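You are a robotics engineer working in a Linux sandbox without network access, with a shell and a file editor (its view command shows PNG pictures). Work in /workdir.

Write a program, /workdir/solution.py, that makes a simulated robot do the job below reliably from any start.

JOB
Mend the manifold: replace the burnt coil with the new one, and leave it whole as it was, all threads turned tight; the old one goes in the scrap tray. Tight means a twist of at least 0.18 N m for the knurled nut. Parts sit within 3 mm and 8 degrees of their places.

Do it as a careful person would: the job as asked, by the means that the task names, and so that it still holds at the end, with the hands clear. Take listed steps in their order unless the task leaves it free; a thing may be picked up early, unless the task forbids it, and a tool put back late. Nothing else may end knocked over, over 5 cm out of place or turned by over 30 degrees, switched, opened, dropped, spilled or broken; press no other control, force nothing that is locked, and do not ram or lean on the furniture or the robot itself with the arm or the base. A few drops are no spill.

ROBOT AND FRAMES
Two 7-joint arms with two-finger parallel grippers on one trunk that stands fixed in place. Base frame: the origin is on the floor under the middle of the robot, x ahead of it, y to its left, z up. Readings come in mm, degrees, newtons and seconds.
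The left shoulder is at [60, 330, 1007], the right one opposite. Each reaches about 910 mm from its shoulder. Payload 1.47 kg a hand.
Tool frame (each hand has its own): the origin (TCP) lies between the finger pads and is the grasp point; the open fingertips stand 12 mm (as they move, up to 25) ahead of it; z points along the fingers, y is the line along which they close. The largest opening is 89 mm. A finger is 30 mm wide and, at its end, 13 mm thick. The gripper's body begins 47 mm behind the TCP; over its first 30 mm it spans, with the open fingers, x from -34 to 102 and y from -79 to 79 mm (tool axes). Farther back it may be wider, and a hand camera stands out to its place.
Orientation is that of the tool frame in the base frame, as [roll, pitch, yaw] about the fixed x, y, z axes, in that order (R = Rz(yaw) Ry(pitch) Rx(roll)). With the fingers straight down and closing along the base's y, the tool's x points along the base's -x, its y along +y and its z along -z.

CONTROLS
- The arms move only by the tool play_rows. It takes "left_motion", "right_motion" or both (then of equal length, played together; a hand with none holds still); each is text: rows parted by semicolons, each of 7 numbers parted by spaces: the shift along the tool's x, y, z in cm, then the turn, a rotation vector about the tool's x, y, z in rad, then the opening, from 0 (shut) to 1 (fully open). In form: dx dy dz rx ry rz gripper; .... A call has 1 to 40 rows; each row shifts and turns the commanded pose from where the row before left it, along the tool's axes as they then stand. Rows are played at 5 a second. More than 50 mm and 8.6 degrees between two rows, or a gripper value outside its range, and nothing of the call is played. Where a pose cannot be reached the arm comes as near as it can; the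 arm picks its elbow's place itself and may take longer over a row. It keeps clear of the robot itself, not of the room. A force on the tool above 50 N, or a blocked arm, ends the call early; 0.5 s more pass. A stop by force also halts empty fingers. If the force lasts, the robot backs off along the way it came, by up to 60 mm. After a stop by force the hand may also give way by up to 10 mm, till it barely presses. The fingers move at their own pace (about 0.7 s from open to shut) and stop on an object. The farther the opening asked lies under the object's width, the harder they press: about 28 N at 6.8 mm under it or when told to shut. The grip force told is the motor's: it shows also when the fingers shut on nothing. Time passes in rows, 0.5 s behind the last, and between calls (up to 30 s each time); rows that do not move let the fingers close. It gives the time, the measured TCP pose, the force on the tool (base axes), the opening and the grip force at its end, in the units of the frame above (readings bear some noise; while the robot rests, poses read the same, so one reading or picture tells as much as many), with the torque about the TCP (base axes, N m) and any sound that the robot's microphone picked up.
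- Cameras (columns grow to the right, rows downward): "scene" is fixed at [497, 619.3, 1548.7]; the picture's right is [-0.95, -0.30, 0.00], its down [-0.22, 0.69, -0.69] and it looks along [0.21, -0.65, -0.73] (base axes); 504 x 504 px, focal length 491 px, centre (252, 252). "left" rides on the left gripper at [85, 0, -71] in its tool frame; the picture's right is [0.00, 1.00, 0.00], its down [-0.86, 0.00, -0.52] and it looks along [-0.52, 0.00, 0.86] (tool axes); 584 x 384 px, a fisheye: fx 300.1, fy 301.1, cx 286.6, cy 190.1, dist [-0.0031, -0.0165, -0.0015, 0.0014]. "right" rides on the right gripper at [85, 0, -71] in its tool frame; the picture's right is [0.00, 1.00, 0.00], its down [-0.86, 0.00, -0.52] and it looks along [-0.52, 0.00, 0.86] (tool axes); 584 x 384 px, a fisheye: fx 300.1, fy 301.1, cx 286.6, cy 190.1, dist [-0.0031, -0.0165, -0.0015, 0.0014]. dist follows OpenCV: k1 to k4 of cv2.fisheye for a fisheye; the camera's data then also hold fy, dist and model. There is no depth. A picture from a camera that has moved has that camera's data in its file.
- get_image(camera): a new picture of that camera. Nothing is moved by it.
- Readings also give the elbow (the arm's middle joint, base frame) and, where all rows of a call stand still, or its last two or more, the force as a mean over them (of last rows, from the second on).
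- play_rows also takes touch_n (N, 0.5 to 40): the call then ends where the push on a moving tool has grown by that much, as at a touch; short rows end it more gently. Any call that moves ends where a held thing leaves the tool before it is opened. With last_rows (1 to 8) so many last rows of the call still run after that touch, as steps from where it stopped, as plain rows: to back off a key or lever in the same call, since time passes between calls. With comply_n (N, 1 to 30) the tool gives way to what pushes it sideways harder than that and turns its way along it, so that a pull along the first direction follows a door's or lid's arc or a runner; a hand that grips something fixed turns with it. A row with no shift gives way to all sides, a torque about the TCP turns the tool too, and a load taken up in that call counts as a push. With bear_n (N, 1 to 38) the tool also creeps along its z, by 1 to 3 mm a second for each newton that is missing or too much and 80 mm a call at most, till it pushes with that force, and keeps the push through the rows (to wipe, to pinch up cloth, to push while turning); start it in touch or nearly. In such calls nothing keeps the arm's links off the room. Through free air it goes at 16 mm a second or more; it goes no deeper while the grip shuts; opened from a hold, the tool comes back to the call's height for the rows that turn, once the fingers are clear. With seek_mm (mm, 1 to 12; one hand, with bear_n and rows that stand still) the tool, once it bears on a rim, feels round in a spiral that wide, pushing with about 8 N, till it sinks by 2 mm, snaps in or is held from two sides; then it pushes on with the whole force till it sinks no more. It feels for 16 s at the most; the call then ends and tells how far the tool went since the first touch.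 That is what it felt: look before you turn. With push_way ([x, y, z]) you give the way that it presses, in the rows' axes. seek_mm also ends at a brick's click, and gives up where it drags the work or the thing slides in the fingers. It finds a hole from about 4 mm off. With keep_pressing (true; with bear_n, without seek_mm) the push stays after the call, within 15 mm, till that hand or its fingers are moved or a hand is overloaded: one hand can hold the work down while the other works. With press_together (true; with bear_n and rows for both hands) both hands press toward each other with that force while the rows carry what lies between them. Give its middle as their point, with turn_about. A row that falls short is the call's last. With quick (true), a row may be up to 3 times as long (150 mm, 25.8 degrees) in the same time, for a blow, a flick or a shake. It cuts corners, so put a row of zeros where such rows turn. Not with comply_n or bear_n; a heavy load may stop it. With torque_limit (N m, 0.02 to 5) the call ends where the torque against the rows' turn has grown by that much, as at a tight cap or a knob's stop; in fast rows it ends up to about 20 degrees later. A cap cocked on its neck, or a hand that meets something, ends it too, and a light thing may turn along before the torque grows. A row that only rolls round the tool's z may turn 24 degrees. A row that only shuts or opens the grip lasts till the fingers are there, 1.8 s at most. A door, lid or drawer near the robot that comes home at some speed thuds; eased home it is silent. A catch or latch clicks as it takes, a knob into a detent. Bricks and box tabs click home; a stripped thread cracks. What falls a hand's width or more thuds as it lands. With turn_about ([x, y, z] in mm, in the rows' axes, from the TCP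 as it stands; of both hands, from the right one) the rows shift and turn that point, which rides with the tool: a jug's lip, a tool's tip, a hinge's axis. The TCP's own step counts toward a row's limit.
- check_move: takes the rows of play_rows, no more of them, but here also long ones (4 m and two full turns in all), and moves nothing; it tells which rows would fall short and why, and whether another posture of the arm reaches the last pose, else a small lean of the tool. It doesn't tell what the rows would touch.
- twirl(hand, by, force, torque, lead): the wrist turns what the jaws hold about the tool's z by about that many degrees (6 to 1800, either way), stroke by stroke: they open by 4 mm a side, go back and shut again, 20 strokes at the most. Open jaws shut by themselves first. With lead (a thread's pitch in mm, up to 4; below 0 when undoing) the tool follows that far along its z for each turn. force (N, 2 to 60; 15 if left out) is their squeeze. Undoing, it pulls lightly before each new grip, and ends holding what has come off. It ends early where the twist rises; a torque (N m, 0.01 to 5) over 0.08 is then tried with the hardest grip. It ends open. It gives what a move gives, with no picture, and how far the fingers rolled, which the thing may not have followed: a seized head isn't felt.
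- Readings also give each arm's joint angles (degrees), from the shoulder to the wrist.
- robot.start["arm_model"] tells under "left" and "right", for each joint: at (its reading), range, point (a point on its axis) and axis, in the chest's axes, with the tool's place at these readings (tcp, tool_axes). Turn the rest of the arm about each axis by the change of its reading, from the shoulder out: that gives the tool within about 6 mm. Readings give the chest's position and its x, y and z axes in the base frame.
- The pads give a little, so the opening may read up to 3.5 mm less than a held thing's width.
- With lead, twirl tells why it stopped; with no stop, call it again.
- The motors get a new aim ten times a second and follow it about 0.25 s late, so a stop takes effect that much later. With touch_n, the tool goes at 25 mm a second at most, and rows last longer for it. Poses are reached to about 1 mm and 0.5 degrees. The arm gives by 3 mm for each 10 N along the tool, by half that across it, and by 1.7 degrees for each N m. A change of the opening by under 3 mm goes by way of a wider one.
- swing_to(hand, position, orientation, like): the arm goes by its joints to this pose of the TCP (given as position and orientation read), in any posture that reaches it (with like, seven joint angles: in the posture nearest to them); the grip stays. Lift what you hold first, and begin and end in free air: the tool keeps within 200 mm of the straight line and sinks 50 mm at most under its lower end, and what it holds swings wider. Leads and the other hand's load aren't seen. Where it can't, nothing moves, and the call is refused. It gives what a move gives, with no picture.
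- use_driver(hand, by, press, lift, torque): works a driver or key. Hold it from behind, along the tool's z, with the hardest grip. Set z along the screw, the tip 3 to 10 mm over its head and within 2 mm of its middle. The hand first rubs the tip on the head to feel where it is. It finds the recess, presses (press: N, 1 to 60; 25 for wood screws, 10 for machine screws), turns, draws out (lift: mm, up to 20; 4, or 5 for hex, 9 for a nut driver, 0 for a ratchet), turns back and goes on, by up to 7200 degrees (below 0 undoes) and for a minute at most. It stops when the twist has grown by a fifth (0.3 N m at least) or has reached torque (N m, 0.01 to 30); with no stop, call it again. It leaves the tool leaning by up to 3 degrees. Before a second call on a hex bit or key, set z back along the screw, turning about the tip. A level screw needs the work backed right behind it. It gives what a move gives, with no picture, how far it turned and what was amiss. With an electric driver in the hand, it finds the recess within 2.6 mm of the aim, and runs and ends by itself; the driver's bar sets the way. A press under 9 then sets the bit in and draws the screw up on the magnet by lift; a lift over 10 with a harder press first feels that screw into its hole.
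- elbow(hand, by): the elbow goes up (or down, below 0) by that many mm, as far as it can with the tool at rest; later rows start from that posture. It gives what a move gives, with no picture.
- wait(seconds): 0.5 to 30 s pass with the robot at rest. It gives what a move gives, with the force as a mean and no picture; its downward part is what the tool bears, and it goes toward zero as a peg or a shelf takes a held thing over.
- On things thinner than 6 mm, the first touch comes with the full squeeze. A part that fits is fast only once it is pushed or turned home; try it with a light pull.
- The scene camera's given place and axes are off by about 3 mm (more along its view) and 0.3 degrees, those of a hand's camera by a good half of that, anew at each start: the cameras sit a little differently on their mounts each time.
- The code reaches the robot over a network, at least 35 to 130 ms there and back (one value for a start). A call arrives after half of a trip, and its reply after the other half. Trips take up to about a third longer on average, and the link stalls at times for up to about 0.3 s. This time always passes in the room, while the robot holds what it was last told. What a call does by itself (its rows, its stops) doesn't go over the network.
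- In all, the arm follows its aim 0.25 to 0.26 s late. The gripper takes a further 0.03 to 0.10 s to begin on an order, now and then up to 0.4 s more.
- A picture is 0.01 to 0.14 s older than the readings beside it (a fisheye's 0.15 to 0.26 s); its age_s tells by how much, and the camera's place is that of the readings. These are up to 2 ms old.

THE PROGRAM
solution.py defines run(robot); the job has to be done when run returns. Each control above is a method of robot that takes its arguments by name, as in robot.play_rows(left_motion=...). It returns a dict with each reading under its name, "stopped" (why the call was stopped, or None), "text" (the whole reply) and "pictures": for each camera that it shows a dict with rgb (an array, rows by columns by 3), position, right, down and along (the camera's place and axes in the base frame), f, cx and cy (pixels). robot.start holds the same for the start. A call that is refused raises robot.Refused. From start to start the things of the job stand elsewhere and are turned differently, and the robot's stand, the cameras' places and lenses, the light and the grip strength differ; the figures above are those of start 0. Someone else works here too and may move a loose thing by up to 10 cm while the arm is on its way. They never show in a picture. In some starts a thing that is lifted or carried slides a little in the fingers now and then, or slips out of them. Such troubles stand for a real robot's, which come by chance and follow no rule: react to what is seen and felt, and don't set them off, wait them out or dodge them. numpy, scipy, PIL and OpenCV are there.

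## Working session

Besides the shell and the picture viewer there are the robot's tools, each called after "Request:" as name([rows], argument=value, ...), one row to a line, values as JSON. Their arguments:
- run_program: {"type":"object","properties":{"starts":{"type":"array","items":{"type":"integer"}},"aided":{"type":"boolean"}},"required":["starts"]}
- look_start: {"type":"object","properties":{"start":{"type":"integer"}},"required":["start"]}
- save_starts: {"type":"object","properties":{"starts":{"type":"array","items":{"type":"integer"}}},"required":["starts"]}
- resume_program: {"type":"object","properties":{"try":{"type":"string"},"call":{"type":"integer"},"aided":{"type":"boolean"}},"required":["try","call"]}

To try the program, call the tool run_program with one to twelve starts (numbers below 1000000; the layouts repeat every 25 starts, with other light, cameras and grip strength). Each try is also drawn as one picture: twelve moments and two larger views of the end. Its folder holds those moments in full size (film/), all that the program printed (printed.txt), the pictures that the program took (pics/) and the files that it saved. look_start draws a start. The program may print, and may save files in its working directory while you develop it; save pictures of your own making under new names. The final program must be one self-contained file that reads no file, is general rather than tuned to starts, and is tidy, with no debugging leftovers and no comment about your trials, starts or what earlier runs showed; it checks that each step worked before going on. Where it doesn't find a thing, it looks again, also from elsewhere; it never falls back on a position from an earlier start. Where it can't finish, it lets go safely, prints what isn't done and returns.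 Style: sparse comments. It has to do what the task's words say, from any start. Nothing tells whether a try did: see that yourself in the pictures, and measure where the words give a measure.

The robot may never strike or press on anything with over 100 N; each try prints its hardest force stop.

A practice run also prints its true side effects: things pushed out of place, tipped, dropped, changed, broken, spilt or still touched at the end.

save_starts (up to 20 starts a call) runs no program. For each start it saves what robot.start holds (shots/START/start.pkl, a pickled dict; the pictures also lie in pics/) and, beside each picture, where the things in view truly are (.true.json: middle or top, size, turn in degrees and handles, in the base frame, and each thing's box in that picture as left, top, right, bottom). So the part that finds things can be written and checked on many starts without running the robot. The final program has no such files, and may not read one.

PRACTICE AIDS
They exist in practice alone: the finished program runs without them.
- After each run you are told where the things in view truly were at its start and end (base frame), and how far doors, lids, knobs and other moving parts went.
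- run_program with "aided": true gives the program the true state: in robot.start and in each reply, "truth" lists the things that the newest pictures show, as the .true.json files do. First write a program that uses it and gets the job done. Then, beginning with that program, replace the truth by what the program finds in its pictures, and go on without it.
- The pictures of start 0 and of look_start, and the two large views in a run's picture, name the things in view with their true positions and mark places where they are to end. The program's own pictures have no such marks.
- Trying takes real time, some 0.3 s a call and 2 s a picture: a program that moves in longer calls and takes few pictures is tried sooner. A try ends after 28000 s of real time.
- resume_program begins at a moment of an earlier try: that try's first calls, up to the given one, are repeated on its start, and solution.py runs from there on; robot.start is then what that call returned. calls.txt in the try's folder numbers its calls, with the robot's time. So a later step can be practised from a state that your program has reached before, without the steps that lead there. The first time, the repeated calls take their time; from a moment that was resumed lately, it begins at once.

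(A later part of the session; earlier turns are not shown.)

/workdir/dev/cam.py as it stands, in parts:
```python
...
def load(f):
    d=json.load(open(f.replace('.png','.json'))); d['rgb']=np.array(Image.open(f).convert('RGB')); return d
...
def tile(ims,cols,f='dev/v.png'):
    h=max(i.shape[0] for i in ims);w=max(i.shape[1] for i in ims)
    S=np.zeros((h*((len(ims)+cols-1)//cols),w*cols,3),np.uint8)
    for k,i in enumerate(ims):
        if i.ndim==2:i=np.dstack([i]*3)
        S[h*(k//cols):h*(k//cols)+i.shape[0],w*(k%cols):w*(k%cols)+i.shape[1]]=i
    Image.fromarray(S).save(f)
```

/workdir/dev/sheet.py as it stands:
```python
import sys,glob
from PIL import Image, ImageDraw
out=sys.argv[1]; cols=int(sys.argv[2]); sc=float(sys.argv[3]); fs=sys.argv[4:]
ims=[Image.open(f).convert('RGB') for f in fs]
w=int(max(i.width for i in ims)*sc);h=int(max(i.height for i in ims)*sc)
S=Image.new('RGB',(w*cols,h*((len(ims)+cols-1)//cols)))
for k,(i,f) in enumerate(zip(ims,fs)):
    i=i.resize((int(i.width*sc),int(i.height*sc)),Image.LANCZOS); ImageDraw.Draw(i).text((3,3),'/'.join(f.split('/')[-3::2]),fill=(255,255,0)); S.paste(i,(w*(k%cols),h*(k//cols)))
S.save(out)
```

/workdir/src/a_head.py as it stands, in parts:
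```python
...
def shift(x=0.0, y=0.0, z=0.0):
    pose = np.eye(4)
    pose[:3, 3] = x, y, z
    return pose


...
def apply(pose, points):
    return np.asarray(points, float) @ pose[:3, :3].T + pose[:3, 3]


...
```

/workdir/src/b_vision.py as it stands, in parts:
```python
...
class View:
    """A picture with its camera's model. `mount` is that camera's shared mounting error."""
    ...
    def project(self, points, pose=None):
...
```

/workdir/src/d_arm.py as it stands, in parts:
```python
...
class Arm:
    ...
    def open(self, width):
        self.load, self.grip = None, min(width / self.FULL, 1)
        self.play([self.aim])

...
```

```bash
cd /workdir; grep -v -e ' fit ' runs/015_start1/log.txt | head -150 | cut -c1-190
```

```text
   0    0.0 survey
   1    3.8   > r 9  [350.4, -422.1, 1099.6] j7 -101.9 F [-0.1, -0.3, -0.3] tz 0.01 w 88.9 0.1  ["right joints allow a turn about the tool's z of: [360.0, -140.0]"]
   1    3.8   views_round [633.66 159.4  740.  ] 250
   2    6.6     > l 11  [633.8, 158.7, 988.4] j7 -93.1 F [-0.5, 0.9, 0.8] tz 0.0 w 88.8 0.1  
   3    7.5     > l 1  [633.5, 158.7, 988.2] j7 -93.4 F [0.27, 0.1, -0.09] tz -0.02 w 88.8 0.1  
   4    7.5     IMG left
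   5   10.5     > l 11  [633.3, 159.5, 990.1] j7 -9.4 F [-0.2, -1.1, 0.4] tz -0.04 w 88.8 0.0  
   6   11.3     > l 1  [633.4, 159.6, 990.3] j7 -9.5 F [0.0, 0.17, -0.09] tz 0.0 w 88.8 0.1  
   7   11.3     IMG left
   8   14.4     > l 11  [634.3, 158.9, 990.6] j7 77.0 F [0.8, 0.9, -0.3] tz -0.03 w 88.8 0.1  
   9   15.2     > l 1  [634.4, 159.3, 990.7] j7 76.9 F [0.04, -0.12, -0.07] tz -0.03 w 88.8 0.1  
  10   15.2     IMG left
  10   15.2   = views_round . 
  11   19.1   > r 1  [350.9, -421.8, 1099.5] j7 -101.9 F [-0.23, -0.09, -0.25] tz -0.02 w 88.9 0.0  ["right joints allow a turn about the tool's z of: [360.0, -140.0]"]
  12   19.1   IMG right
  13   19.1   IMG scene
  13   19.1   map_table .
  13   19.1   find tray .
  13   19.1   = find True tray (636.5 -127.9 741.2 y120.7 t0.0) ERR [-1.53 -1.92  1.72] yaw 0.7 tilt 0.0/0
  13   19.1   find new coil .
  13   19.1   = find True new coil (723.3 351.2 741.2 y73.6 t0.0) ERR [-0.67  1.18  1.22] yaw 0.6 tilt 0.0/0
  13   19.1 = survey None M (674.8 150.6 741.2 y-90.0 t0.0) mount [ 0.55  2.16  0.33  0.05 -0.05 -0.01]
  13   19.1 feel_height
  14   22.0   > l 1  [634.4, 159.3, 990.7] j7 76.9 F [-0.06, -0.04, 0.0] tz 0.0 w 44.1 0.0  
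  14   22.0   plan_grasp left hood .
  14   22.0   = plan_grasp ((674.8 155.6 882.2 y90.0 t180.0) 0.00 18) 
  14   22.0   travel left (674.8 155.6 912.2 y90.0 t180.0)
  15   23.7     > l 5  [675.1, 154.9, 913.0] j7 77.7 F [0.4, 0.7, 0.4] tz -0.01 w 44.1 0.0  
  16   26.8   > l 11 {'touch_n': 3.0} [675.0, 154.8, 874.7] j7 76.7 F [-0.2, 0.2, 0.7] tz 0.01 w 44.1 0.2 stopped in row 11 (left hand): TOUCH 
  16   26.8 = feel_height None M (674.8 150.6 737.7 y-90.0 t0.0) mount [ 0.55  0.32  3.38  0.05 -0.05 -0.01]
  16   26.8 lift_hood
  16   26.8   fetch left hood
  16   26.8     plan_grasp left hood .
  16   26.8     = plan_grasp ((674.8 155.6 878.7 y90.0 t180.0) 0.00 18) 
  16   26.8     go_home right
  16   26.8     pick left hood .
  17   27.6       > l 1  [675.0, 154.7, 874.6] j7 76.7 F [0.07, 0.23, -0.26] tz 0.02 w 50.5 0.0  
  17   27.6       plan_grasp left hood .
  17   27.6       = plan_grasp ((674.8 155.6 878.7 y90.0 t180.0) 0.00 18) 
  17   27.6       travel left (674.8 155.6 948.7 y90.0 t180.0)
  18   29.4         > l 5  [673.6, 156.3, 948.8] j7 79.4 F [0.2, 0.0, -0.5] tz -0.02 w 50.5 0.1  
  18   29.4       sight left hood
  19   30.2         > l 1  [673.7, 156.3, 948.5] j7 79.4 F [0.16, 0.13, 0.28] tz 0.01 w 50.5 0.0  
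  20   30.2         IMG left
  20   30.2       = sight 0.31 hood (675.0 150.4 761.7 y-90.0 t0.0) ERR [ 0.03  0.42 -1.85] yaw 0.0 tilt 0.0/0
  20   30.2       plan_grasp left hood .
  20   30.2       = plan_grasp ((675.0 155.4 878.7 y90.0 t180.0) 0.00 18) 
  20   30.2       grasp left hood (675.0 155.4 878.7 y90.0 t180.0) 18
  21   31.5         > l 2  [674.7, 155.9, 911.1] j7 77.8 F [0.0, 0.4, -0.8] tz -0.04 w 50.5 0.2  
  22   33.9         > l 9 {'touch_n': 3.0} [675.0, 154.9, 877.8] j7 77.0 F [0.2, 0.6, -0.4] tz -0.01 w 50.5 0.1  
  23   35.2         > l 1  [675.2, 155.1, 877.9] j7 77.0 F [0.22, -0.25, 0.25] tz -0.03 w 17.8 27.5  
  24   37.2   > l 7  [675.8, 155.9, 959.4] j7 80.1 F [0.4, 0.6, -2.6] tz -0.02 w 17.8 27.7  
  24   37.2   check_hold left
  25   38.0     > l 1  [675.7, 155.8, 959.2] j7 80.1 F [-0.16, -0.12, -2.22] tz 0.02 w 17.8 27.5  
  26   38.0     IMG left
  26   38.0   = check_hold 1.38 hood held (4.7 -0.7 -116.3 y0.2 t0.8) ERR [-0.5   0.38 -2.53] yaw 0.1 tilt 0.8/0
  26   38.0   park left
  26   38.0     set_down left (647.4 565.5 853.9 y90.0 t179.2) 737.65
  26   38.0       travel left (647.4 565.5 875.9 y90.0 t179.2)
  27   44.9         > l 20  [648.0, 565.9, 874.3] j7 38.7 F [0.2, -0.1, -1.8] tz 0.01 w 17.8 27.9  
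  28   47.0       > l 11 {'touch_n': 3.0} [647.8, 565.8, 855.1] j7 38.3 F [-0.4, 0.6, -2.9] tz 0.01 w 17.8 28.2 stopped in row 7 (left hand): TOUCH 
  28   47.0       check_hold left
  29   47.8         > l 1  [646.8, 566.0, 855.1] j7 38.1 F [-0.04, 0.28, -2.31] tz -0.01 w 17.8 28.1  
  30   47.8         IMG left
  30   47.8       = check_hold 1.16 hood held (4.1 -1.3 -116.5 y0.1 t1.3) ERR [-0.59  0.7  -2.84] yaw 0.3 tilt 0.4/1
  30   47.8       release left
  31   49.1         > l 1  [647.0, 565.9, 855.5] j7 38.2 F [0.43, 0.07, -0.47] tz 0.03 w 33.5 0.1  
  32   50.5         > l 4  [647.7, 565.8, 923.4] j7 40.9 F [0.2, 0.2, 0.0] tz 0.01 w 33.5 0.0  
  32   50.5 inspect
  32   50.5   views_round [674.78 150.59 737.65] 155
  32   50.5     travel left (674.8 150.6 892.7 y90.0 t180.0)
  33   53.7       > l 12  [673.8, 150.4, 893.0] j7 78.6 F [-0.1, 0.4, 0.2] tz 0.01 w 33.5 0.0  
  34   54.5     > l 1  [673.5, 150.0, 892.8] j7 78.5 F [0.28, -0.07, 0.11] tz -0.01 w 33.5 0.0  
  35   54.5     IMG left
  35   54.5     travel left (674.8 150.6 892.7 y0.0 t180.0)
  36   57.5       > l 11  [675.2, 149.5, 893.0] j7 -9.0 F [-0.8, -0.1, -0.3] tz 0.01 w 33.5 0.0  
  37   58.4     > l 1  [675.2, 149.7, 893.1] j7 -8.8 F [0.12, -0.33, 0.45] tz -0.06 w 33.5 0.1  
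  38   58.4     IMG left
  38   58.4     travel left (674.8 150.6 892.7 y-90.0 t180.0)
  39   61.4       > l 11  [674.5, 149.6, 892.8] j7 -94.9 F [-0.6, 0.4, 0.0] tz -0.01 w 33.5 0.0  
  40   62.2     > l 1  [674.7, 149.7, 893.0] j7 -94.7 F [0.01, -0.12, 0.0] tz -0.01 w 33.5 0.2  
  41   62.2     IMG left
  41   62.2   = views_round . 
  41   62.2 = inspect None M (675.1 150.3 737.7 y-89.9 t0.0) mount [0.27 0.69 2.21 0.25 0.05 0.04]
  41   62.2 undo_nut
  41   62.2   reach_nut 0.00
  42   63.9     > l 1  [674.7, 149.8, 893.0] j7 -94.7 F [0.01, -0.02, -0.1] tz 0.03 w 37.5 0.1  
  42   63.9     travel left (675.1 150.3 877.2 y-90.0 t180.0)
  43   65.2       > l 3  [675.1, 150.5, 878.1] j7 -95.2 F [-0.6, -0.5, 0.3] tz 0.0 w 37.5 0.0  
  44   67.2     > l 7 {'touch_n': 3.0} [675.4, 149.7, 851.5] j7 -95.7 F [0.3, 0.3, -0.1] tz -0.03 w 37.5 0.0  
  44   67.2   regrip_nut -148 0.00
  45   68.0     > l 1  [675.6, 149.5, 852.0] j7 -95.7 F [0.03, -0.04, 0.04] tz -0.01 w 37.5 0.0  
  46   69.2     > l 3  [675.1, 149.5, 853.3] j7 -145.3 F [0.1, 0.0, 0.1] tz -0.02 w 37.5 0.1  
  47   70.1     > l 1  [675.1, 149.8, 852.2] j7 -145.1 F [-0.4, 0.4, 0.9] tz 0.0 w 37.5 0.0  
  48   71.1     > l 1  [675.1, 150.0, 853.3] j7 -145.0 F [-0.35, 0.21, 1.74] tz -0.02 w 25.6 27.9  
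  49   74.3   > l 13  [675.2, 149.9, 854.5] j7 140.1 F [0.2, -1.1, 1.6] tz 0.03 w 25.6 27.6  
  50   75.7   > l 2 {'touch_n': 4} [675.2, 149.9, 854.5] j7 140.0 F [-0.4, 0.5, -1.0] tz 0.04 w 25.6 27.6 stopped in row 2 (left hand): TOUCH 
  50   75.7   regrip_nut -148 1.03
  51   76.7     > l 1  [675.2, 149.8, 854.6] j7 140.0 F [-0.01, 0.14, 0.1] tz -0.01 w 37.0 0.1  
  52   79.9     > l 13  [674.5, 150.9, 854.0] j7 -137.3 F [0.8, 0.8, -0.2] tz -0.03 w 37.0 0.2  
  53   80.7     > l 1  [674.8, 150.2, 854.0] j7 -137.0 F [1.3, -0.1, 0.3] tz 0.0 w 37.0 0.0  
  54   81.8     > l 1  [675.0, 150.0, 853.9] j7 -137.0 F [0.79, -0.39, -0.36] tz -0.01 w 25.4 27.8  
  55   85.0   > l 13  [675.0, 149.9, 855.0] j7 148.1 F [-0.2, 0.2, 0.8] tz 0.01 w 25.4 27.6  
  56   86.2   > l 2 {'touch_n': 4} [675.0, 149.9, 855.0] j7 148.0 F [-0.5, -0.3, -1.2] tz 0.04 w 25.4 27.5 stopped in row 2 (left hand): TOUCH 
  56   86.2   regrip_nut -148 2.06
  57   87.3     > l 1  [675.1, 149.9, 855.1] j7 148.4 F [0.03, -0.13, -0.16] tz 0.01 w 36.9 0.2  
  58   90.5     > l 13  [675.3, 150.2, 855.0] j7 -136.2 F [-0.3, 0.1, -0.4] tz 0.01 w 36.9 0.0  
  59   91.3     > l 1  [675.1, 150.1, 853.7] j7 -136.0 F [-0.4, 0.4, -0.3] tz 0.01 w 36.9 0.0  
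  60   92.4     > l 1  [675.2, 150.0, 853.7] j7 -136.0 F [0.27, -0.14, -0.19] tz 0.0 w 25.6 27.5  
  61   95.6   > l 13  [675.3, 149.8, 854.7] j7 147.8 F [-0.1, 0.7, -0.6] tz 0.05 w 25.6 28.1  
  62   96.8   > l 2 {'touch_n': 4} [675.3, 149.8, 854.7] j7 147.7 F [-0.7, 0.4, -1.0] tz 0.0 w 25.6 28.1 stopped in row 2 (left hand): TOUCH 
  62   96.8   regrip_nut -148 3.08
  63   97.8     > l 1  [674.8, 150.2, 854.8] j7 147.6 F [0.1, 0.07, -0.42] tz 0.0 w 36.8 0.0  
  64  101.0     > l 13  [673.9, 149.5, 855.4] j7 -135.9 F [0.4, 0.3, 0.0] tz 0.04 w 36.8 0.1  
  65  101.9     > l 1  [675.3, 150.3, 855.0] j7 -135.7 F [-0.7, 0.1, 1.0] tz -0.03 w 36.8 0.0  
  66  102.9     > l 1  [675.4, 150.2, 855.0] j7 -135.7 F [0.4, 0.1, 0.18] tz 0.01 w 26.3 28.0  
  67  106.1   > l 13  [675.6, 150.0, 856.0] j7 148.6 F [3.8, -2.1, -1.9] tz -0.01 w 26.3 28.5  
  68  107.3   > l 2 {'touch_n': 4} [675.6, 150.0, 856.0] j7 148.8 F [-0.7, -0.7, -1.0] tz 0.01 w 26.3 27.9 stopped in row 2 (left hand): TOUCH 
  68  107.3   regrip_nut -148 4.11
  69  108.4     > l 1  [675.0, 151.0, 856.2] j7 148.0 F [-0.17, -0.37, -0.07] tz 0.02 w 36.9 0.0  
  70  111.6     > l 13  [675.6, 150.2, 856.1] j7 -135.6 F [0.5, 0.5, 0.2] tz -0.01 w 36.9 0.0  
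  71  112.6     > l 1  [676.0, 151.2, 856.6] j7 -135.5 F [-0.6, -0.8, 0.3] tz 0.01 w 36.9 0.1  
  72  114.0     > l 1  [675.5, 150.4, 857.0] j7 -135.4 F [-0.87, 0.36, 0.29] tz 0.0 w 26.0 27.6  
  73  117.2   > l 13  [675.6, 149.7, 857.9] j7 148.7 F [1.4, -2.1, -1.1] tz -0.04 w 26.0 27.8  
  74  118.6   > l 2 {'touch_n': 4} [675.6, 149.7, 857.9] j7 148.9 F [0.4, -1.0, 0.0] tz 0.02 w 26.0 27.8 stopped in row 2 (left hand): TOUCH 
  74  118.6   regrip_nut -148 5.14
  75  119.6     > l 1  [674.7, 150.7, 858.3] j7 148.7 F [0.17, -0.23, 0.22] tz -0.02 w 36.9 0.1  
  76  122.8     > l 13  [676.2, 149.7, 858.8] j7 -135.6 F [0.8, 0.3, -0.8] tz -0.03 w 36.9 0.1  
  77  123.7     > l 1  [675.1, 150.1, 857.4] j7 -135.4 F [0.9, 0.4, 0.5] tz 0.0 w 36.9 0.1  
  78  125.1     > l 1  [675.2, 150.2, 857.5] j7 -135.5 F [-0.12, 0.03, 0.25] tz -0.03 w 25.9 28.1  
  79  128.3   > l 13  [675.3, 149.8, 858.7] j7 148.3 F [-1.7, 1.4, -1.0] tz 0.03 w 25.6 28.0  
  80  129.5   > l 2 {'touch_n': 4} [675.3, 149.9, 858.7] j7 148.2 F [-0.5, -0.3, -1.8] tz 0.04 w 25.6 28.0 stopped in row 2 (left hand): TOUCH 
  80  129.5   regrip_nut -148 6.17
  81  130.5     > l 1  [675.4, 149.8, 858.9] j7 148.2 F [-0.34, 0.22, -0.36] tz -0.01 w 36.7 0.1  
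  82  133.8     > l 13  [674.8, 149.5, 858.7] j7 -135.1 F [-0.1, -0.4, -0.1] tz 0.0 w 36.7 0.1  
  83  134.6     > l 1  [674.7, 149.6, 858.5] j7 -134.8 F [-0.3, 0.0, 0.4] tz -0.01 w 36.7 0.1  
  84  135.6     > l 1  [674.3, 149.3, 858.5] j7 -134.9 F [0.56, -0.85, 0.22] tz -0.04 w 25.2 27.8  
  85  138.8   > l 13  [674.3, 150.2, 859.6] j7 148.0 F [-3.0, 0.3, 1.3] tz -0.02 w 25.4 27.6  
  86  140.0   > l 2 {'touch_n': 4} [674.3, 150.2, 859.6] j7 148.0 F [0.5, 0.0, -1.0] tz 0.03 w 25.4 28.1 stopped in row 2 (left hand): TOUCH 
  86  140.0   regrip_nut -148 7.19
  87  141.0     > l 1  [674.3, 150.1, 859.7] j7 148.0 F [0.05, -0.2, -0.21] tz -0.04 w 37.7 0.0  
  88  144.2     > l 13  [675.4, 149.7, 860.1] j7 -134.8 F [-1.4, -0.8, -0.6] tz 0.02 w 37.7 0.1  
  89  145.1     > l 1  [675.6, 150.0, 859.4] j7 -134.5 F [0.2, -0.1, -0.1] tz 0.01 w 37.7 0.0  
  90  146.1     > l 1  [675.3, 150.3, 859.3] j7 -134.5 F [-0.8, 0.29, 0.32] tz 0.02 w 24.8 27.7  
  91  149.3   > l 13  [675.3, 150.5, 861.9] j7 148.1 F [-0.6, -0.8, -0.1] tz 0.04 w 24.8 27.7  
  92  150.3   > l 2 {'touch_n': 4} [675.0, 150.5, 865.4] j7 148.0 F [-0.7, 0.2, 0.0] tz 0.0 w 24.8 27.8  
  93  151.4   > l 2  [675.2, 150.6, 882.9] j7 148.3 F [0.0, -0.3, -1.0] tz 0.01 w 24.8 28.3  
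  93  151.4   check_hold left
  94  152.2     > l 1  [675.3, 150.1, 883.1] j7 148.3 F [-0.03, -0.04, -0.29] tz -0.02 w 24.8 27.7  
  95  152.2     IMG left
```

```bash
cd /workdir; cat > dev/lg <<'E'
#!/bin/bash
# lg RUN FROM TO [all]
f=$(ls -d /workdir/runs/$1*|tail -1)/log.txt
awk -v a=${2:-0} -v b=${3:-99999} '$1>=a && $1<=b' $f | if [ -n "$4" ]; then grep -v -e IMG -e ' travel ' -e 'plan_grasp' -e 'check_hold [lr]' -e 'go_home'; else grep -e '= sight' -e '= find' -e '= check' -e TROUBLE -e '= survey' -e '= feel' -e '= inspect' -e '^ *[0-9]* *[0-9.]* [a-z]' ; fi | sed -e 's/stopped in row \([0-9]*\) ([a-z]* hand): /@\1 /' -e 's/  */ /g' -e "s/'//g" -e 's/, /,/g' -e 's/\["*[a-z]* joints allow.*//' | cut -c1-${W:-170}
E
chmod +x dev/lg; dev/lg 015 95 520
```

```text
 95 152.2 = check_hold 7.95 nut held (5.7 0.3 -31.7 y-71.0 t3.1) ERR [ 6.17 -1.7 -8.1 ] yaw 0.0 tilt 2.9/0
 99 163.7 = check_hold 6.67 nut held (1.1 -0.2 -27.2 y-71.1 t4.2) ERR [-2.24 0.41 -3.77] yaw 0.0 tilt 1.2/3
 101 166.4 scrap_coil
 109 178.2 = check_hold 3.08 burnt coil held (2.9 -0.6 -39.3 y89.7 t0.7) ERR [-2.26 1.03 -3.2 ] yaw -0.1 tilt 0.7/0
 112 183.9 = sight 3.38 tray (638.8 -125.5 737.7 y120.2 t0.0) ERR [ 0.83 0.51 -1.85] yaw 0.2 tilt 0.0/0
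 116 188.8 = check_hold 0 burnt coil held (2.9 -0.6 -39.3 y89.7 t0.7) ERR [-1.25 0.38 -4.43] yaw 0.3 tilt 15.0/14
 120 193.1 = sight 0.08 tray (638.9 -125.5 737.7 y120.3 t0.0) ERR [ 0.9 0.48 -1.85] yaw 0.3 tilt 0.0/0
 120 193.1 fit_coil
 124 200.8 = sight 0.85 new coil (723.4 350.3 737.7 y72.8 t0.0) ERR [-0.63 0.33 -2.35] yaw -0.2 tilt 0.0/0
 128 205.5 = sight 1.14 new coil (722.4 350.9 737.7 y72.7 t0.0) ERR [-1.6 0.93 -2.35] yaw -0.3 tilt 0.0/0
 132 212.2 = check_hold 1.38 new coil held (-0.5 -0.4 -37.7 y-89.5 t0.7) ERR [-0.85 0.4 -2.41] yaw 0.3 tilt 0.6/0
 136 218.3 = check_hold 1.03 new coil held (-1.0 -0.4 -37.3 y-89.8 t0.4) ERR [-0.54 0.33 -1.64] yaw 0.0 tilt 0.6/1
 138 220.1 = check_hold 0.19 new coil held (-0.9 -0.6 -37.3 y-90.0 t0.3) ERR [-0.52 0.39 -1.66] yaw -0.2 tilt 0.6/1
 142 223.8 = check_seated None new coil (675.1 150.3 793.7 y-89.9 t0.0) ERR [ 1.11 0.29 -2.35] yaw 0.1 tilt 0.0/0
 142 223.8 start_nut
 146 229.2 = sight 2.34 nut (623.2 359.4 737.7 y64.7 t0.0) ERR [ 1.24 0.44 -1.85] yaw 0.0 tilt 0.0/0
 149 231.7 = sight 1.39 nut (621.9 359.7 737.7 y73.9 t0.0) ERR [-0.13 0.67 -1.85] yaw 0.0 tilt 0.0/0
 153 236.3 = sight 0.25 nut (622.1 359.5 737.7 y83.0 t0.0) ERR [ 0.06 0.51 -1.85] yaw 0.0 tilt 0.0/0
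 157 245.2 = check_hold 4.35 nut held (1.7 0.2 -30.2 y-90.9 t4.0) ERR [ 0.55 -3.04 -4.92] yaw 0.0 tilt 4.1/0
 160 247.2 = check_hold 0.41 nut held (1.7 -0.0 -30.4 y-90.9 t4.2) ERR [ 0.55 -2.73 -4.56] yaw 0.0 tilt 0.4/4
 164 251.1 = check_hold 1.35 nut held (0.8 -0.2 -29.6 y-90.8 t4.8) ERR [ 0.11 -2.76 -4. ] yaw 0.0 tilt 0.7/4
 176 293.5 = check_hold 1.45 nut held (0.9 -0.1 -29.6 y-90.7 t8.8) ERR [ 1.02 -2.98 -4.32] yaw 0.0 tilt 4.0/0
 180 297.6 = check_hold 0.96 nut held (0.3 0.1 -29.1 y-90.7 t9.7) ERR [ 0.49 -2.12 -3.16] yaw 0.0 tilt 1.0/4
 183 308.4 tighten_nut
 508 686.6 TROUBLE the nut does not sit right
 508 686.6 make_safe
 510 688.7 tighten_nut
```

```bash
cd /workdir; dev/lg 015 140 235 all | grep -v -e '> l 1 \[' -e regrip | cut -c1-130
```

```text
 140 223.0 > l 3 [673.9,150.1,877.1] j7 -5.0 F [-0.6,-0.4,0.2] tz 0.01 w 41.6 0.1 
 140 223.0 check_seated new coil (675.1 150.3 793.7 y-89.9 t0.0)
 142 223.8 fit (674.0 150.3 793.7 y-90.1 t0.0) 0.76
 142 223.8 = check_seated None new coil (675.1 150.3 793.7 y-89.9 t0.0) ERR [ 1.11 0.29 -2.35] yaw 0.1 tilt 0.0/0
 142 223.8 start_nut
 142 223.8 fetch left nut
 142 223.8 pick left nut .
 144 228.4 > l 12 [619.8,361.0,832.4] j7 -25.4 F [0.5,0.0,-0.3] tz -0.01 w 50.8 0.0 
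 144 228.4 sight left nut
 146 229.2 fit (623.2 359.4 737.7 y64.7 t0.0) 0.59
 146 229.2 = sight 2.34 nut (623.2 359.4 737.7 y64.7 t0.0) ERR [ 1.24 0.44 -1.85] yaw 0.0 tilt 0.0/0
 147 230.9 > l 3 [623.6,359.6,834.3] j7 -44.1 F [-0.1,0.0,0.2] tz -0.04 w 50.5 0.0 
 147 230.9 sight left nut
 149 231.7 fit (621.9 359.7 737.7 y73.9 t0.0) 0.56
 149 231.7 = sight 1.39 nut (621.9 359.7 737.7 y73.9 t0.0) ERR [-0.13 0.67 -1.85] yaw 0.0 tilt 0.0/0
 149 231.7 grasp left nut (621.9 359.7 764.2 y-6.1 t180.0) 26
 150 233.1 > l 2 [621.6,360.8,796.5] j7 -37.1 F [0.0,0.7,0.8] tz 0.0 w 50.8 0.1 
 151 235.5 > l 9 {touch_n: 3.0} [621.6,358.7,763.9] j7 -38.9 F [-0.1,0.3,-0.5] tz -0.03 w 50.3 0.0 
 151 235.5 sight left nut
 153 236.3 fit (622.1 359.5 737.7 y83.0 t0.0) 0.64
 153 236.3 = sight 0.25 nut (622.1 359.5 737.7 y83.0 t0.0) ERR [ 0.06 0.51 -1.85] yaw 0.0 tilt 0.0/0
 154 237.9 present nut . 14
 155 244.4 > l 23 [674.8,149.7,879.2] j7 95.8 F [-0.5,0.1,-0.5] tz 0.0 w 25.1 27.8 
 157 245.2 fit (675.4 148.4 848.6 y-165.0 t4.1) 0.82
 157 245.2 = check_hold 4.35 nut held (1.7 0.2 -30.2 y-90.9 t4.0) ERR [ 0.55 -3.04 -4.92] yaw 0.0 tilt 4.1/0
 160 247.2 fit (674.5 150.3 850.9 y-165.1 t0.4) 0.79
 160 247.2 = check_hold 0.41 nut held (1.7 -0.0 -30.4 y-90.9 t4.2) ERR [ 0.55 -2.73 -4.56] yaw 0.0 tilt 0.4/4
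 161 248.3 = present (675.1 150.3 837.7 y-164.9 t0.0) 
 162 250.3 > l 7 {touch_n: 3.0} [674.2,154.1,864.0] j7 92.3 F [0.8,-0.2,0.0] tz 0.04 w 25.1 28.1 @7 TOUCH 
 162 250.3 standing nut (675.1 150.3 837.7 y-164.9 t0.0)
 164 251.1 fit (674.1 151.3 834.5 y-165.0 t0.7) 0.96
 164 251.1 = check_hold 1.35 nut held (0.8 -0.2 -29.6 y-90.8 t4.8) ERR [ 0.11 -2.76 -4. ] yaw 0.0 tilt 0.7/4
 164 251.1 = standing -3.15 
 165 259.8 > l 39 {bear_n: 3} [672.2,147.2,864.0] j7 -124.4 F [-0.3,-0.7,3.1] tz 0.01 w 25.1 28.2 
 166 260.9 > l 2 {touch_n: 4} [672.5,147.4,867.0] j7 -124.0 F [-0.2,0.8,-1.0] tz 0.02 w 25.1 28.2 
 167 269.3 > l 39 [674.9,155.6,867.0] j7 95.3 F [-0.3,0.6,0.4] tz -0.03 w 25.1 27.8 
 168 270.6 > l 3 {touch_n: 3.0} [674.4,155.7,863.9] j7 95.0 F [-0.7,0.4,0.1] tz -0.02 w 25.1 28.1 @3 TOUCH 
 169 279.0 > l 39 {bear_n: 3} [673.8,149.2,862.3] j7 -122.4 F [5.6,-0.3,-1.3] tz -0.01 w 25.1 27.9 
 170 280.0 > l 2 {touch_n: 4} [672.2,147.5,866.4] j7 -122.2 F [-0.7,0.1,-0.6] tz -0.04 w 25.1 27.5 
 171 288.5 > l 39 [673.5,152.0,867.9] j7 98.4 F [0.1,-0.4,-0.1] tz 0.01 w 25.1 27.5 
 172 289.8 > l 3 {touch_n: 3.0} [674.5,151.3,860.8] j7 98.2 F [4.8,-0.1,-1.0] tz 0.03 w 25.1 28.3 @3 TOUCH 
 173 291.0 > l 2 [673.9,150.9,880.5] j7 99.5 F [0.2,-0.2,-0.4] tz -0.02 w 25.1 27.4 
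 173 291.0 present nut . 14
 174 292.7 > l 5 [674.4,153.2,882.5] j7 98.8 F [1.5,0.3,0.1] tz -0.02 w 25.1 28.5 
 176 293.5 fit (674.9 149.5 852.2 y-164.9 t4.0) 0.81
 176 293.5 = check_hold 1.45 nut held (0.9 -0.1 -29.6 y-90.7 t8.8) ERR [ 1.02 -2.98 -4.32] yaw 0.0 tilt 4.0/0
 177 294.8 = present (675.1 150.3 837.7 y-164.9 t0.0) 
 178 296.7 > l 7 {touch_n: 3.0} [672.9,155.5,864.1] j7 95.0 F [0.6,0.3,0.0] tz 0.03 w 25.1 28.3 @7 TOUCH 
 178 296.7 standing nut (675.1 150.3 837.7 y-164.9 t0.0)
 180 297.6 fit (674.4 151.0 835.3 y-165.0 t1.0) 0.92
 180 297.6 = check_hold 0.96 nut held (0.3 0.1 -29.1 y-90.7 t9.7) ERR [ 0.49 -2.12 -3.16] yaw 0.0 tilt 1.0/4
 180 297.6 = standing -2.31 
 181 306.2 > l 39 {bear_n: 3} [672.8,148.0,860.1] j7 -115.4 F [3.2,1.4,3.1] tz 0.03 w 25.1 27.9 
 182 307.3 > l 2 {touch_n: 4} [672.8,147.9,860.1] j7 -115.5 F [0.5,1.0,0.3] tz -0.04 w 25.1 27.3 @2 TOUCH 
 183 308.4 tighten_nut
 184 309.5 > l 1 {seconds: 0.5} [672.8,147.9,860.1] j7 -115.5 F [0.06,-0.06,-0.05] tz -0.02 w 37.5 0.0 
 185 310.6 > l 1 {seconds: 0.5} [672.8,147.9,860.1] j7 -115.5 F [0.09,0.03,0.03] tz -0.03 w 37.5 0.1 
 186 311.7 > l 1 {seconds: 0.5} [672.8,147.9,860.1] j7 -115.5 F [-0.01,-0.18,0.23] tz 0.0 w 37.5 0.1 
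 187 312.9 > l 1 {seconds: 0.5} [672.8,147.9,860.1] j7 -115.5 F [-0.15,-0.14,-0.25] tz -0.01 w 37.5 0.0 
 188 314.0 > l 1 {seconds: 0.5} [672.8,147.9,860.1] j7 -115.5 F [-0.37,-0.03,-0.08] tz 0.02 w 37.5 0.1 
 190 317.8 > l 12 [672.5,147.7,860.9] j7 125.7 F [-0.2,0.5,0.3] tz -0.02 w 37.5 0.1 
 191 318.9 > l 2 [674.2,149.8,857.6] j7 122.6 F [-0.2,-0.2,0.7] tz 0.0 w 37.5 0.1 
 193 323.1 > l 13 {torque_limit: 0.1} [674.7,149.8,857.2] j7 -152.8 F [-0.3,1.3,2.1] tz -0.03 w 25.5 28.1 
 194 324.2 > l 1 {seconds: 0.5} [674.7,149.8,857.2] j7 -152.7 F [-0.42,0.74,2.65] tz -0.07 w 25.5 27.9 
 196 328.7 > l 14 [674.5,149.9,855.7] j7 127.1 F [-0.6,0.6,-0.5] tz -0.02 w 36.6 0.0 
 199 333.8 > l 13 {torque_limit: 0.1} [675.0,150.0,855.2] j7 -148.3 F [-0.1,0.1,1.0] tz 0.01 w 25.6 27.9 
 200 334.9 > l 1 {seconds: 0.5} [675.0,150.0,855.2] j7 -148.3 F [-0.16,-0.17,-0.11] tz -0.05 w 25.6 28.1 
 202 339.3 > l 13 [675.4,150.3,854.8] j7 126.3 F [0.0,0.1,0.2] tz 0.0 w 37.5 0.0 
 205 344.4 > l 13 {torque_limit: 0.1} [675.3,150.1,853.7] j7 -148.1 F [-0.9,-1.0,-0.1] tz 0.0 w 25.6 27.9 
 206 345.5 > l 1 {seconds: 0.5} [675.3,150.1,853.7] j7 -148.0 F [-0.6,-0.65,-0.25] tz -0.01 w 25.6 27.0 
 208 349.8 > l 13 [675.6,150.8,854.1] j7 127.1 F [0.2,0.7,-0.3] tz 0.0 w 36.8 0.0 
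 211 355.1 > l 13 {torque_limit: 0.1} [675.0,150.2,854.0] j7 -148.6 F [-4.0,-0.1,1.0] tz 0.03 w 25.8 27.5 
 212 356.2 > l 1 {seconds: 0.5} [675.1,150.2,854.0] j7 -148.6 F [-4.01,-0.73,1.06] tz 0.02 w 25.8 28.1 
 214 360.9 > l 13 [675.6,149.4,853.6] j7 127.7 F [0.2,0.0,0.2] tz 0.02 w 36.8 0.0 
 217 365.8 > l 25 {torque_limit: 0.1} [674.2,149.8,852.9] j7 16.5 F [-0.1,-1.0,-0.1] tz 0.02 w 25.9 28.1 @12 the torque grew by th
 217 365.8 snug -0.01
 218 367.0 > l 1 {seconds: 0.5} [674.2,149.8,852.9] j7 16.5 F [-0.38,-1.26,-0.17] tz -0.01 w 25.9 27.6 
 219 368.1 > l 1 {seconds: 0.5} [674.2,149.8,852.9] j7 16.5 F [-0.08,-0.83,-0.25] tz -0.02 w 25.9 27.8 
 220 369.2 > l 1 {seconds: 0.5} [674.2,149.8,852.9] j7 16.5 F [-0.17,-1.01,0.21] tz -0.05 w 25.9 27.7 
 222 371.2 > l 1 {seconds: 0.5} [674.2,150.0,852.9] j7 7.6 F [-0.08,-0.13,-0.13] tz -0.01 w 25.9 28.2 
 223 372.3 > l 1 {seconds: 0.5} [674.2,150.0,852.9] j7 7.6 F [0.03,0.43,-0.09] tz 0.0 w 25.9 27.9 
 224 373.4 > l 1 {seconds: 0.5} [674.2,150.0,852.9] j7 7.6 F [0.01,0.14,0.21] tz 0.03 w 25.9 27.4 
 226 375.4 > l 1 {seconds: 0.5} [674.2,150.1,852.8] j7 -1.8 F [-0.06,0.47,0.08] tz -0.02 w 25.9 28.3 
 227 376.5 > l 1 {seconds: 0.5} [674.2,150.1,852.8] j7 -1.8 F [-0.22,0.3,-0.16] tz -0.01 w 25.9 28.2 
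 228 377.6 > l 1 {seconds: 0.5} [674.2,150.1,852.8] j7 -1.8 F [-0.21,0.36,0.09] tz 0.02 w 25.9 27.8 
 230 379.5 > l 1 {seconds: 0.5} [674.2,150.2,852.9] j7 -10.9 F [-0.49,0.2,-0.14] tz 0.01 w 25.9 28.1 
 231 380.7 > l 1 {seconds: 0.5} [674.2,150.2,852.9] j7 -10.9 F [-0.07,0.28,-0.13] tz 0.02 w 25.9 28.2 
 232 381.8 > l 1 {seconds: 0.5} [674.2,150.2,852.9] j7 -10.9 F [0.01,0.1,-0.03] tz 0.02 w 25.9 27.9 
 234 383.8 > l 1 {seconds: 0.5} [674.2,150.3,852.9] j7 -20.1 F [0.42,0.36,0.02] tz 0.04 w 25.9 27.9 
 235 384.9 > l 1 {seconds: 0.5} [674.2,150.3,852.9] j7 -20.1 F [0.28,0.31,0.12] tz 0.0 w 25.9 27.6 
```

```bash
cd /workdir; dev/lg 015 270 509 all | grep -v -e 'seconds' | awk '{print $1,$2,$3,$5,$6,$7,$8,$9,$10,$11,$12,$13,$14,$15,$16,$17,$18,$19,$20}' | grep -e torque_l -e snug -e fit | cut -c1-130;  dev/lg 015 455 506 all | grep -o 'j7.*' | awk '{printf "%s:%s ", $2,$6}'; dev/py dev/sheet.py dev/v.png 3 1 runs/015_start1/pics/{095,099,109,116,120,153,157,164,508}_left.png
```

```text
278 435.1 > 25 {torque_limit: 0.1} [674.9,150.0,853.1] j7 10.6 F [-0.3,-0.5,0.8] tz -0.03 w 25.3 28.0 @13 the torque
278 435.1 snug                
339 503.0 > 25 {torque_limit: 0.1} [674.6,149.6,853.2] j7 43.1 F [0.6,-1.8,1.0] tz -0.02 w 25.2 27.6 @9 the torque
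339 503.0 snug                
400 569.1 > 25 {torque_limit: 0.1} [674.8,150.1,853.3] j7 120.7 F [-1.0,0.5,0.9] tz -0.12 w 25.5 27.7 @3 the torque
400 569.1 snug                
461 635.4 > 25 {torque_limit: 0.1} [675.5,149.5,853.3] j7 136.1 F [-0.2,0.8,1.6] tz -0.15 w 25.2 27.6 @2 the torque
461 635.4 snug                
508 686.6 fit 148.5 820.8 y-90.0 t0.0) 0.94           
5.6:0.02 -3.1:0.13 -3.8:-0.01 137.6:0.01 137.4:-0.02 137.4:0.0 136.1:-0.15 136.3:-0.22 136.4:0.04 136.4:-0.12 127.5:0.22 127.4:0.23 127.3:0.07 127.2:0.1 118.2:0.12 117.9:0.03 117.8:-0.05 117.8:0.08 109.1:0.26 108.8:0.27 108.7:0.07 108.7:-0.01 99.9:0.23 99.8:0.16 99.8:0.11 99.8:0.09 90.4:0.11 90.3:0.09 90.2:-0.03 90.1:0.04 81.6:0.19 81.3:0.14 81.2:0.11 81.2:0.09 71.5:0.25 71.3:0.22 71.2:0.06 71.2:-0.02 62.5:0.16 62.3:0.2 62.2:0.15 62.2:0.1 53.0:0.1 52.8:0.03 52.7:0.08 52.6:-0.08 44.2:0.34 44.0:0.24 43.9:0.12 43.9:0.28 43.8:-0.01 44.6:0.01 Traceback (most recent call last):
  File "/workdir/dev/sheet.py", line 4, in <module>
    ims=[Image.open(f).convert('RGB') for f in fs]
         ~~~~~~~~~~^^^
    fp = builtins.open(filename, "rb")
FileNotFoundError: [Errno 2] No such file or directory: 'runs/015_start1/pics/095_left.png'
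```

View /workdir/dev/v.png

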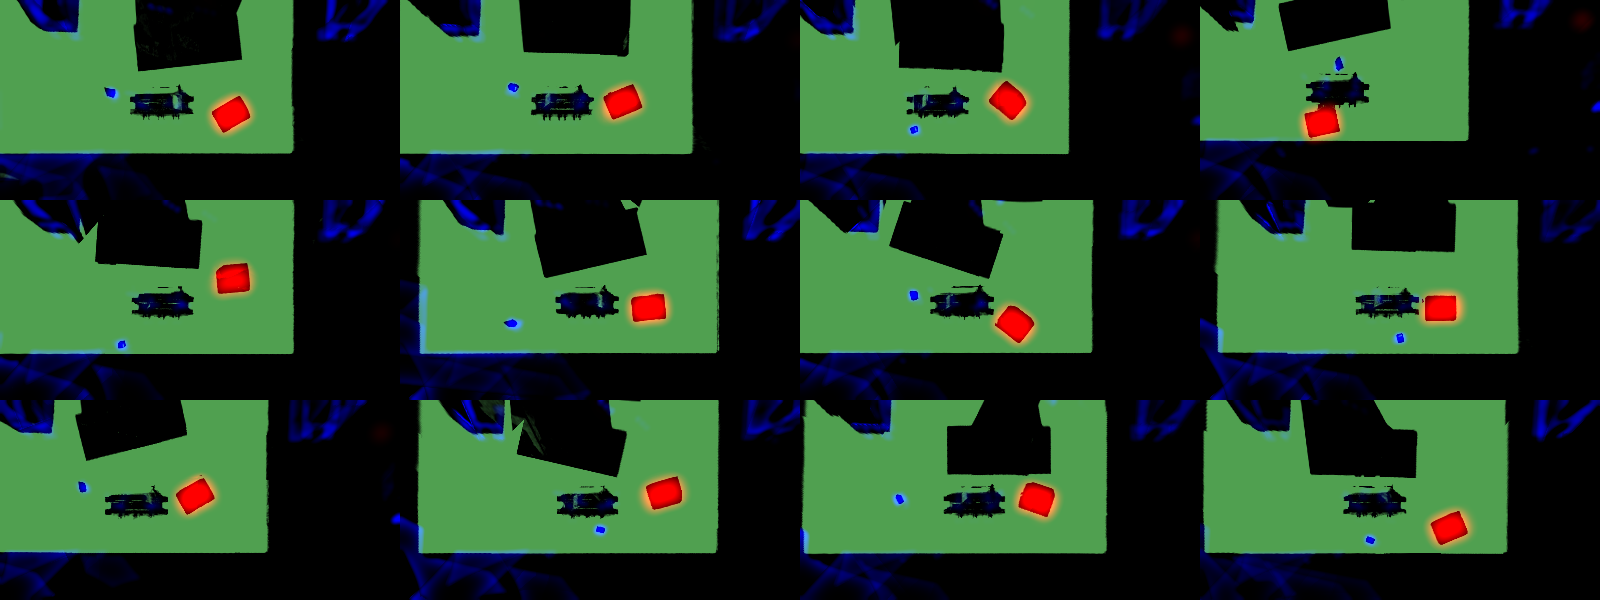

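```bash
cd /workdir; sed -i 's/^out=sys.argv\[1\];/import os; out=sys.argv[1]; os.path.exists(out) and os.remove(out);/' dev/sheet.py; ls runs/015_start1/pics | grep png | tr '\n' ' '; echo; dev/lg 015 278 460 all | grep -o 'j7.*' | awk '{printf "%s:%s ", $2,$6}'; grep -h " nut \[" runs/012_start0/printed.txt runs/013_start0/printed.txt | head -70 | awk '{printf "%s:%s:%s ",$2,$4,$6}'
```

```text
000_left.png 000_right.png 000_scene.png 005_left.png 008_left.png 012_left.png 014_right.png 015_scene.png 023_left.png 030_left.png 035_left.png 041_left.png 045_left.png 048_left.png 116_left.png 121_left.png 1305_left.png 132_left.png 136_left.png 140_left.png 1430_left.png 145_left.png 149_left.png 154_left.png 158_left.png 163_left.png 165_left.png 169_left.png 174_left.png 177_left.png 181_left.png 186_left.png 189_left.png 193_left.png 207_left.png 212_left.png 555_left.png 686_left.png 754_left.png 
10.6:-0.03 10.6:-0.03 10.6:-0.01 10.7:0.02 1.5:0.03 1.4:0.0 1.4:-0.03 1.4:-0.01 -7.5:0.08 -7.7:0.01 -7.7:-0.02 -7.7:0.02 -16.8:0.0 -16.9:0.04 -16.9:0.04 -16.9:0.04 -25.9:0.01 -26.0:-0.02 -26.0:-0.03 -26.0:0.01 -35.2:0.02 -35.2:-0.04 -35.2:-0.07 -35.2:-0.01 -44.2:0.0 -44.2:-0.02 -44.2:0.01 -44.2:-0.03 -53.5:-0.03 -53.5:0.0 -53.5:0.01 -53.5:0.0 -62.5:0.0 -62.5:0.0 -62.5:0.05 -62.5:-0.02 -71.8:0.01 -71.8:-0.01 -71.8:-0.01 -71.8:0.02 -80.9:-0.05 -80.9:-0.03 -80.9:-0.03 -80.9:-0.02 -90.0:0.07 -90.0:-0.02 -90.0:0.03 -90.0:0.02 -99.2:-0.02 -99.2:-0.02 -99.2:-0.04 -99.2:-0.05 -108.4:-0.03 -108.4:-0.04 -108.4:-0.04 -108.4:-0.05 -117.5:0.02 -117.5:-0.02 129.1:-0.01 128.8:0.02 128.8:0.01 43.1:-0.02 43.2:0.01 43.2:0.0 43.2:0.05 33.9:0.03 34.0:0.0 34.0:0.02 34.0:0.03 24.7:-0.04 24.8:0.02 24.8:0.0 24.8:0.05 15.5:0.05 15.5:0.05 15.6:0.02 15.6:0.02 6.4:0.05 6.3:0.05 6.3:0.05 6.3:0.03 -2.7:0.08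 -2.7:0.02 -2.8:0.03 -2.8:0.03 -11.8:0.01 -11.8:0.04 -11.9:0.02 -11.9:0.02 -20.8:0.03 -20.8:0.07 -20.8:0.02 -20.8:0.0 -31.0:-0.02 -31.0:0.0 -30.9:-0.01 -30.9:0.0 -40.2:0.07 -40.2:-0.01 -40.2:0.02 -40.2:0.0 -49.0:0.07 -49.1:-0.03 -49.1:0.02 -49.1:0.0 -58.3:0.02 -58.3:-0.02 -58.3:0.01 -58.3:0.05 -67.4:0.01 -67.4:0.0 -67.4:-0.01 -67.4:0.0 -76.7:0.0 -76.6:-0.01 -76.6:0.02 -76.6:-0.01 -86.1:0.05 -86.0:0.02 131.3:-0.01 130.9:-0.03 130.9:0.0 120.7:-0.12 120.8:-0.07 120.9:0.04 120.9:-0.05 112.6:0.33 112.3:0.14 112.3:0.12 112.2:0.06 103.0:0.25 102.8:0.11 102.8:0.06 102.7:0.08 93.4:0.11 93.3:0.09 93.3:0.05 93.3:0.03 84.8:0.25 84.5:0.16 84.4:0.1 84.4:0.09 75.4:0.25 75.2:0.11 75.2:0.33 75.2:0.04 67.2:0.2 67.0:0.04 66.9:0.03 66.9:0.12 57.7:0.07 57.6:-0.01 57.6:-0.07 57.5:-0.12 49.1:0.38 48.8:0.13 48.8:0.19 48.7:0.07 42.7:0.21 42.6:0.12 42.6:0.02 42.5:0.15 33.3:0.14 33.2:-0.01 33.1:-0.01 33.1:-0.04 24.4:0.3 24.3:0.04 24.2:0.21 24.2:0.04 15.4:0.22 15.3:0.08 15.2:0.13 15.2:0.21 5.9:0.15 5.6:0.02 5.6:0.07 5.6:0.02 -3.1:0.13 -3.8:-0.01 137.6:0.01 137.4:-0.02 137.4:0.0 146.5:[100.0]:-0.09 144.4:[100.0]:0.22 141.4:[99.0]:0.3 138.5:[99.0]:0.33 135.4:[99.0]:0.35 132.4:[99.0]:0.24 129.4:[99.0]:0.21 126.3:[99.0]:0.19 123.3:[99.0]:0.16 121.2:[99.0]:0.1 119.0:[99.0]:0.12 116.9:[99.0]:0.06 115.2:[99.0]:0.18 113.5:[99.0]:0.19 115.3:[99.0]:-0.22 118.2:[99.0]:-0.3 121.4:[99.0]:-0.27 124.2:[99.0]:-0.14 127.4:[100.0]:-0.23 130.4:[100.0]:-0.23 133.5:[100.0]:-0.17 136.4:[100.0]:-0.12 139.8:[100.0]:-0.08 142.6:[100.0]:-0.15 145.5:[100.0]:-0.25 148.5:[101.0]:-0.22 140.7:[100.0]:-0.03 139.4:[100.0]:0.38 137.3:[100.0]:0.3 135.3:[100.0]:0.26 133.2:[100.0]:0.25 131.1:[100.0]:0.22 
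```

```bash
cd /workdir; cat >> dev/vis.py <<'E'
def replies(run):
    out=[]
    with open(glob.glob(f'/workdir/runs/{run}*')[-1]+'/replies.pkl','rb') as h:
        while True:
            try: out.append(pickle.load(h))
            except EOFError: return out
def at(rs,n,mount=None):
    """view, tool pose, truth at call n"""
    name,kw,r=rs[n]; c=kw['camera']; p=dict(r['pictures'][c]); p['rgb']=cv2.imdecode(p['rgb'],-1)
    q=next(x[2] for x in rs[n::-1] if 'left_position' in x[2])
    v=View(p,np.zeros(6) if mount is None else np.array(mount,float),None if c=='scene' else q[c+'_gripper_width']); v.rgb=p['rgb']
    tool=None
    if c!='scene':
        tool=shift(*q[c+'_position']); tool[:3,:3]=Rotation.from_euler('xyz',q[c+'_orientation'],degrees=True).as_matrix()
    return v,tool,[t for t in r.get('truth',[]) if 'centre' in t]
def true(ts,name,near):
    return min((t for t in ts if t['name']==name),key=lambda t:norm(np.array(t['centre'])-near))
def crop(v,c,r=60,z=3):
    u=v.project(np.array(c,float)).round().astype(int); im=cv2.copyMakeBorder(v.rgb,r,r,r,r,0)[u[1]:u[1]+2*r,u[0]:u[0]+2*r]
    return cv2.resize(im,None,fx=z,fy=z,interpolation=cv2.INTER_CUBIC)
E
cat > dev/t6.py <<'E'
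from vis import *
rs=replies('015'); ims=[]
for n in [95,99,153,157,164,508,109,116,120,138]:
    v,tool,ts=at(rs,n); ims.append(crop(v,apply(tool,(0,0,22 if n not in(508,120) else 70)),60,3))
tile(ims,5)
E
dev/py dev/t6.py
```

```text
(no output)
```

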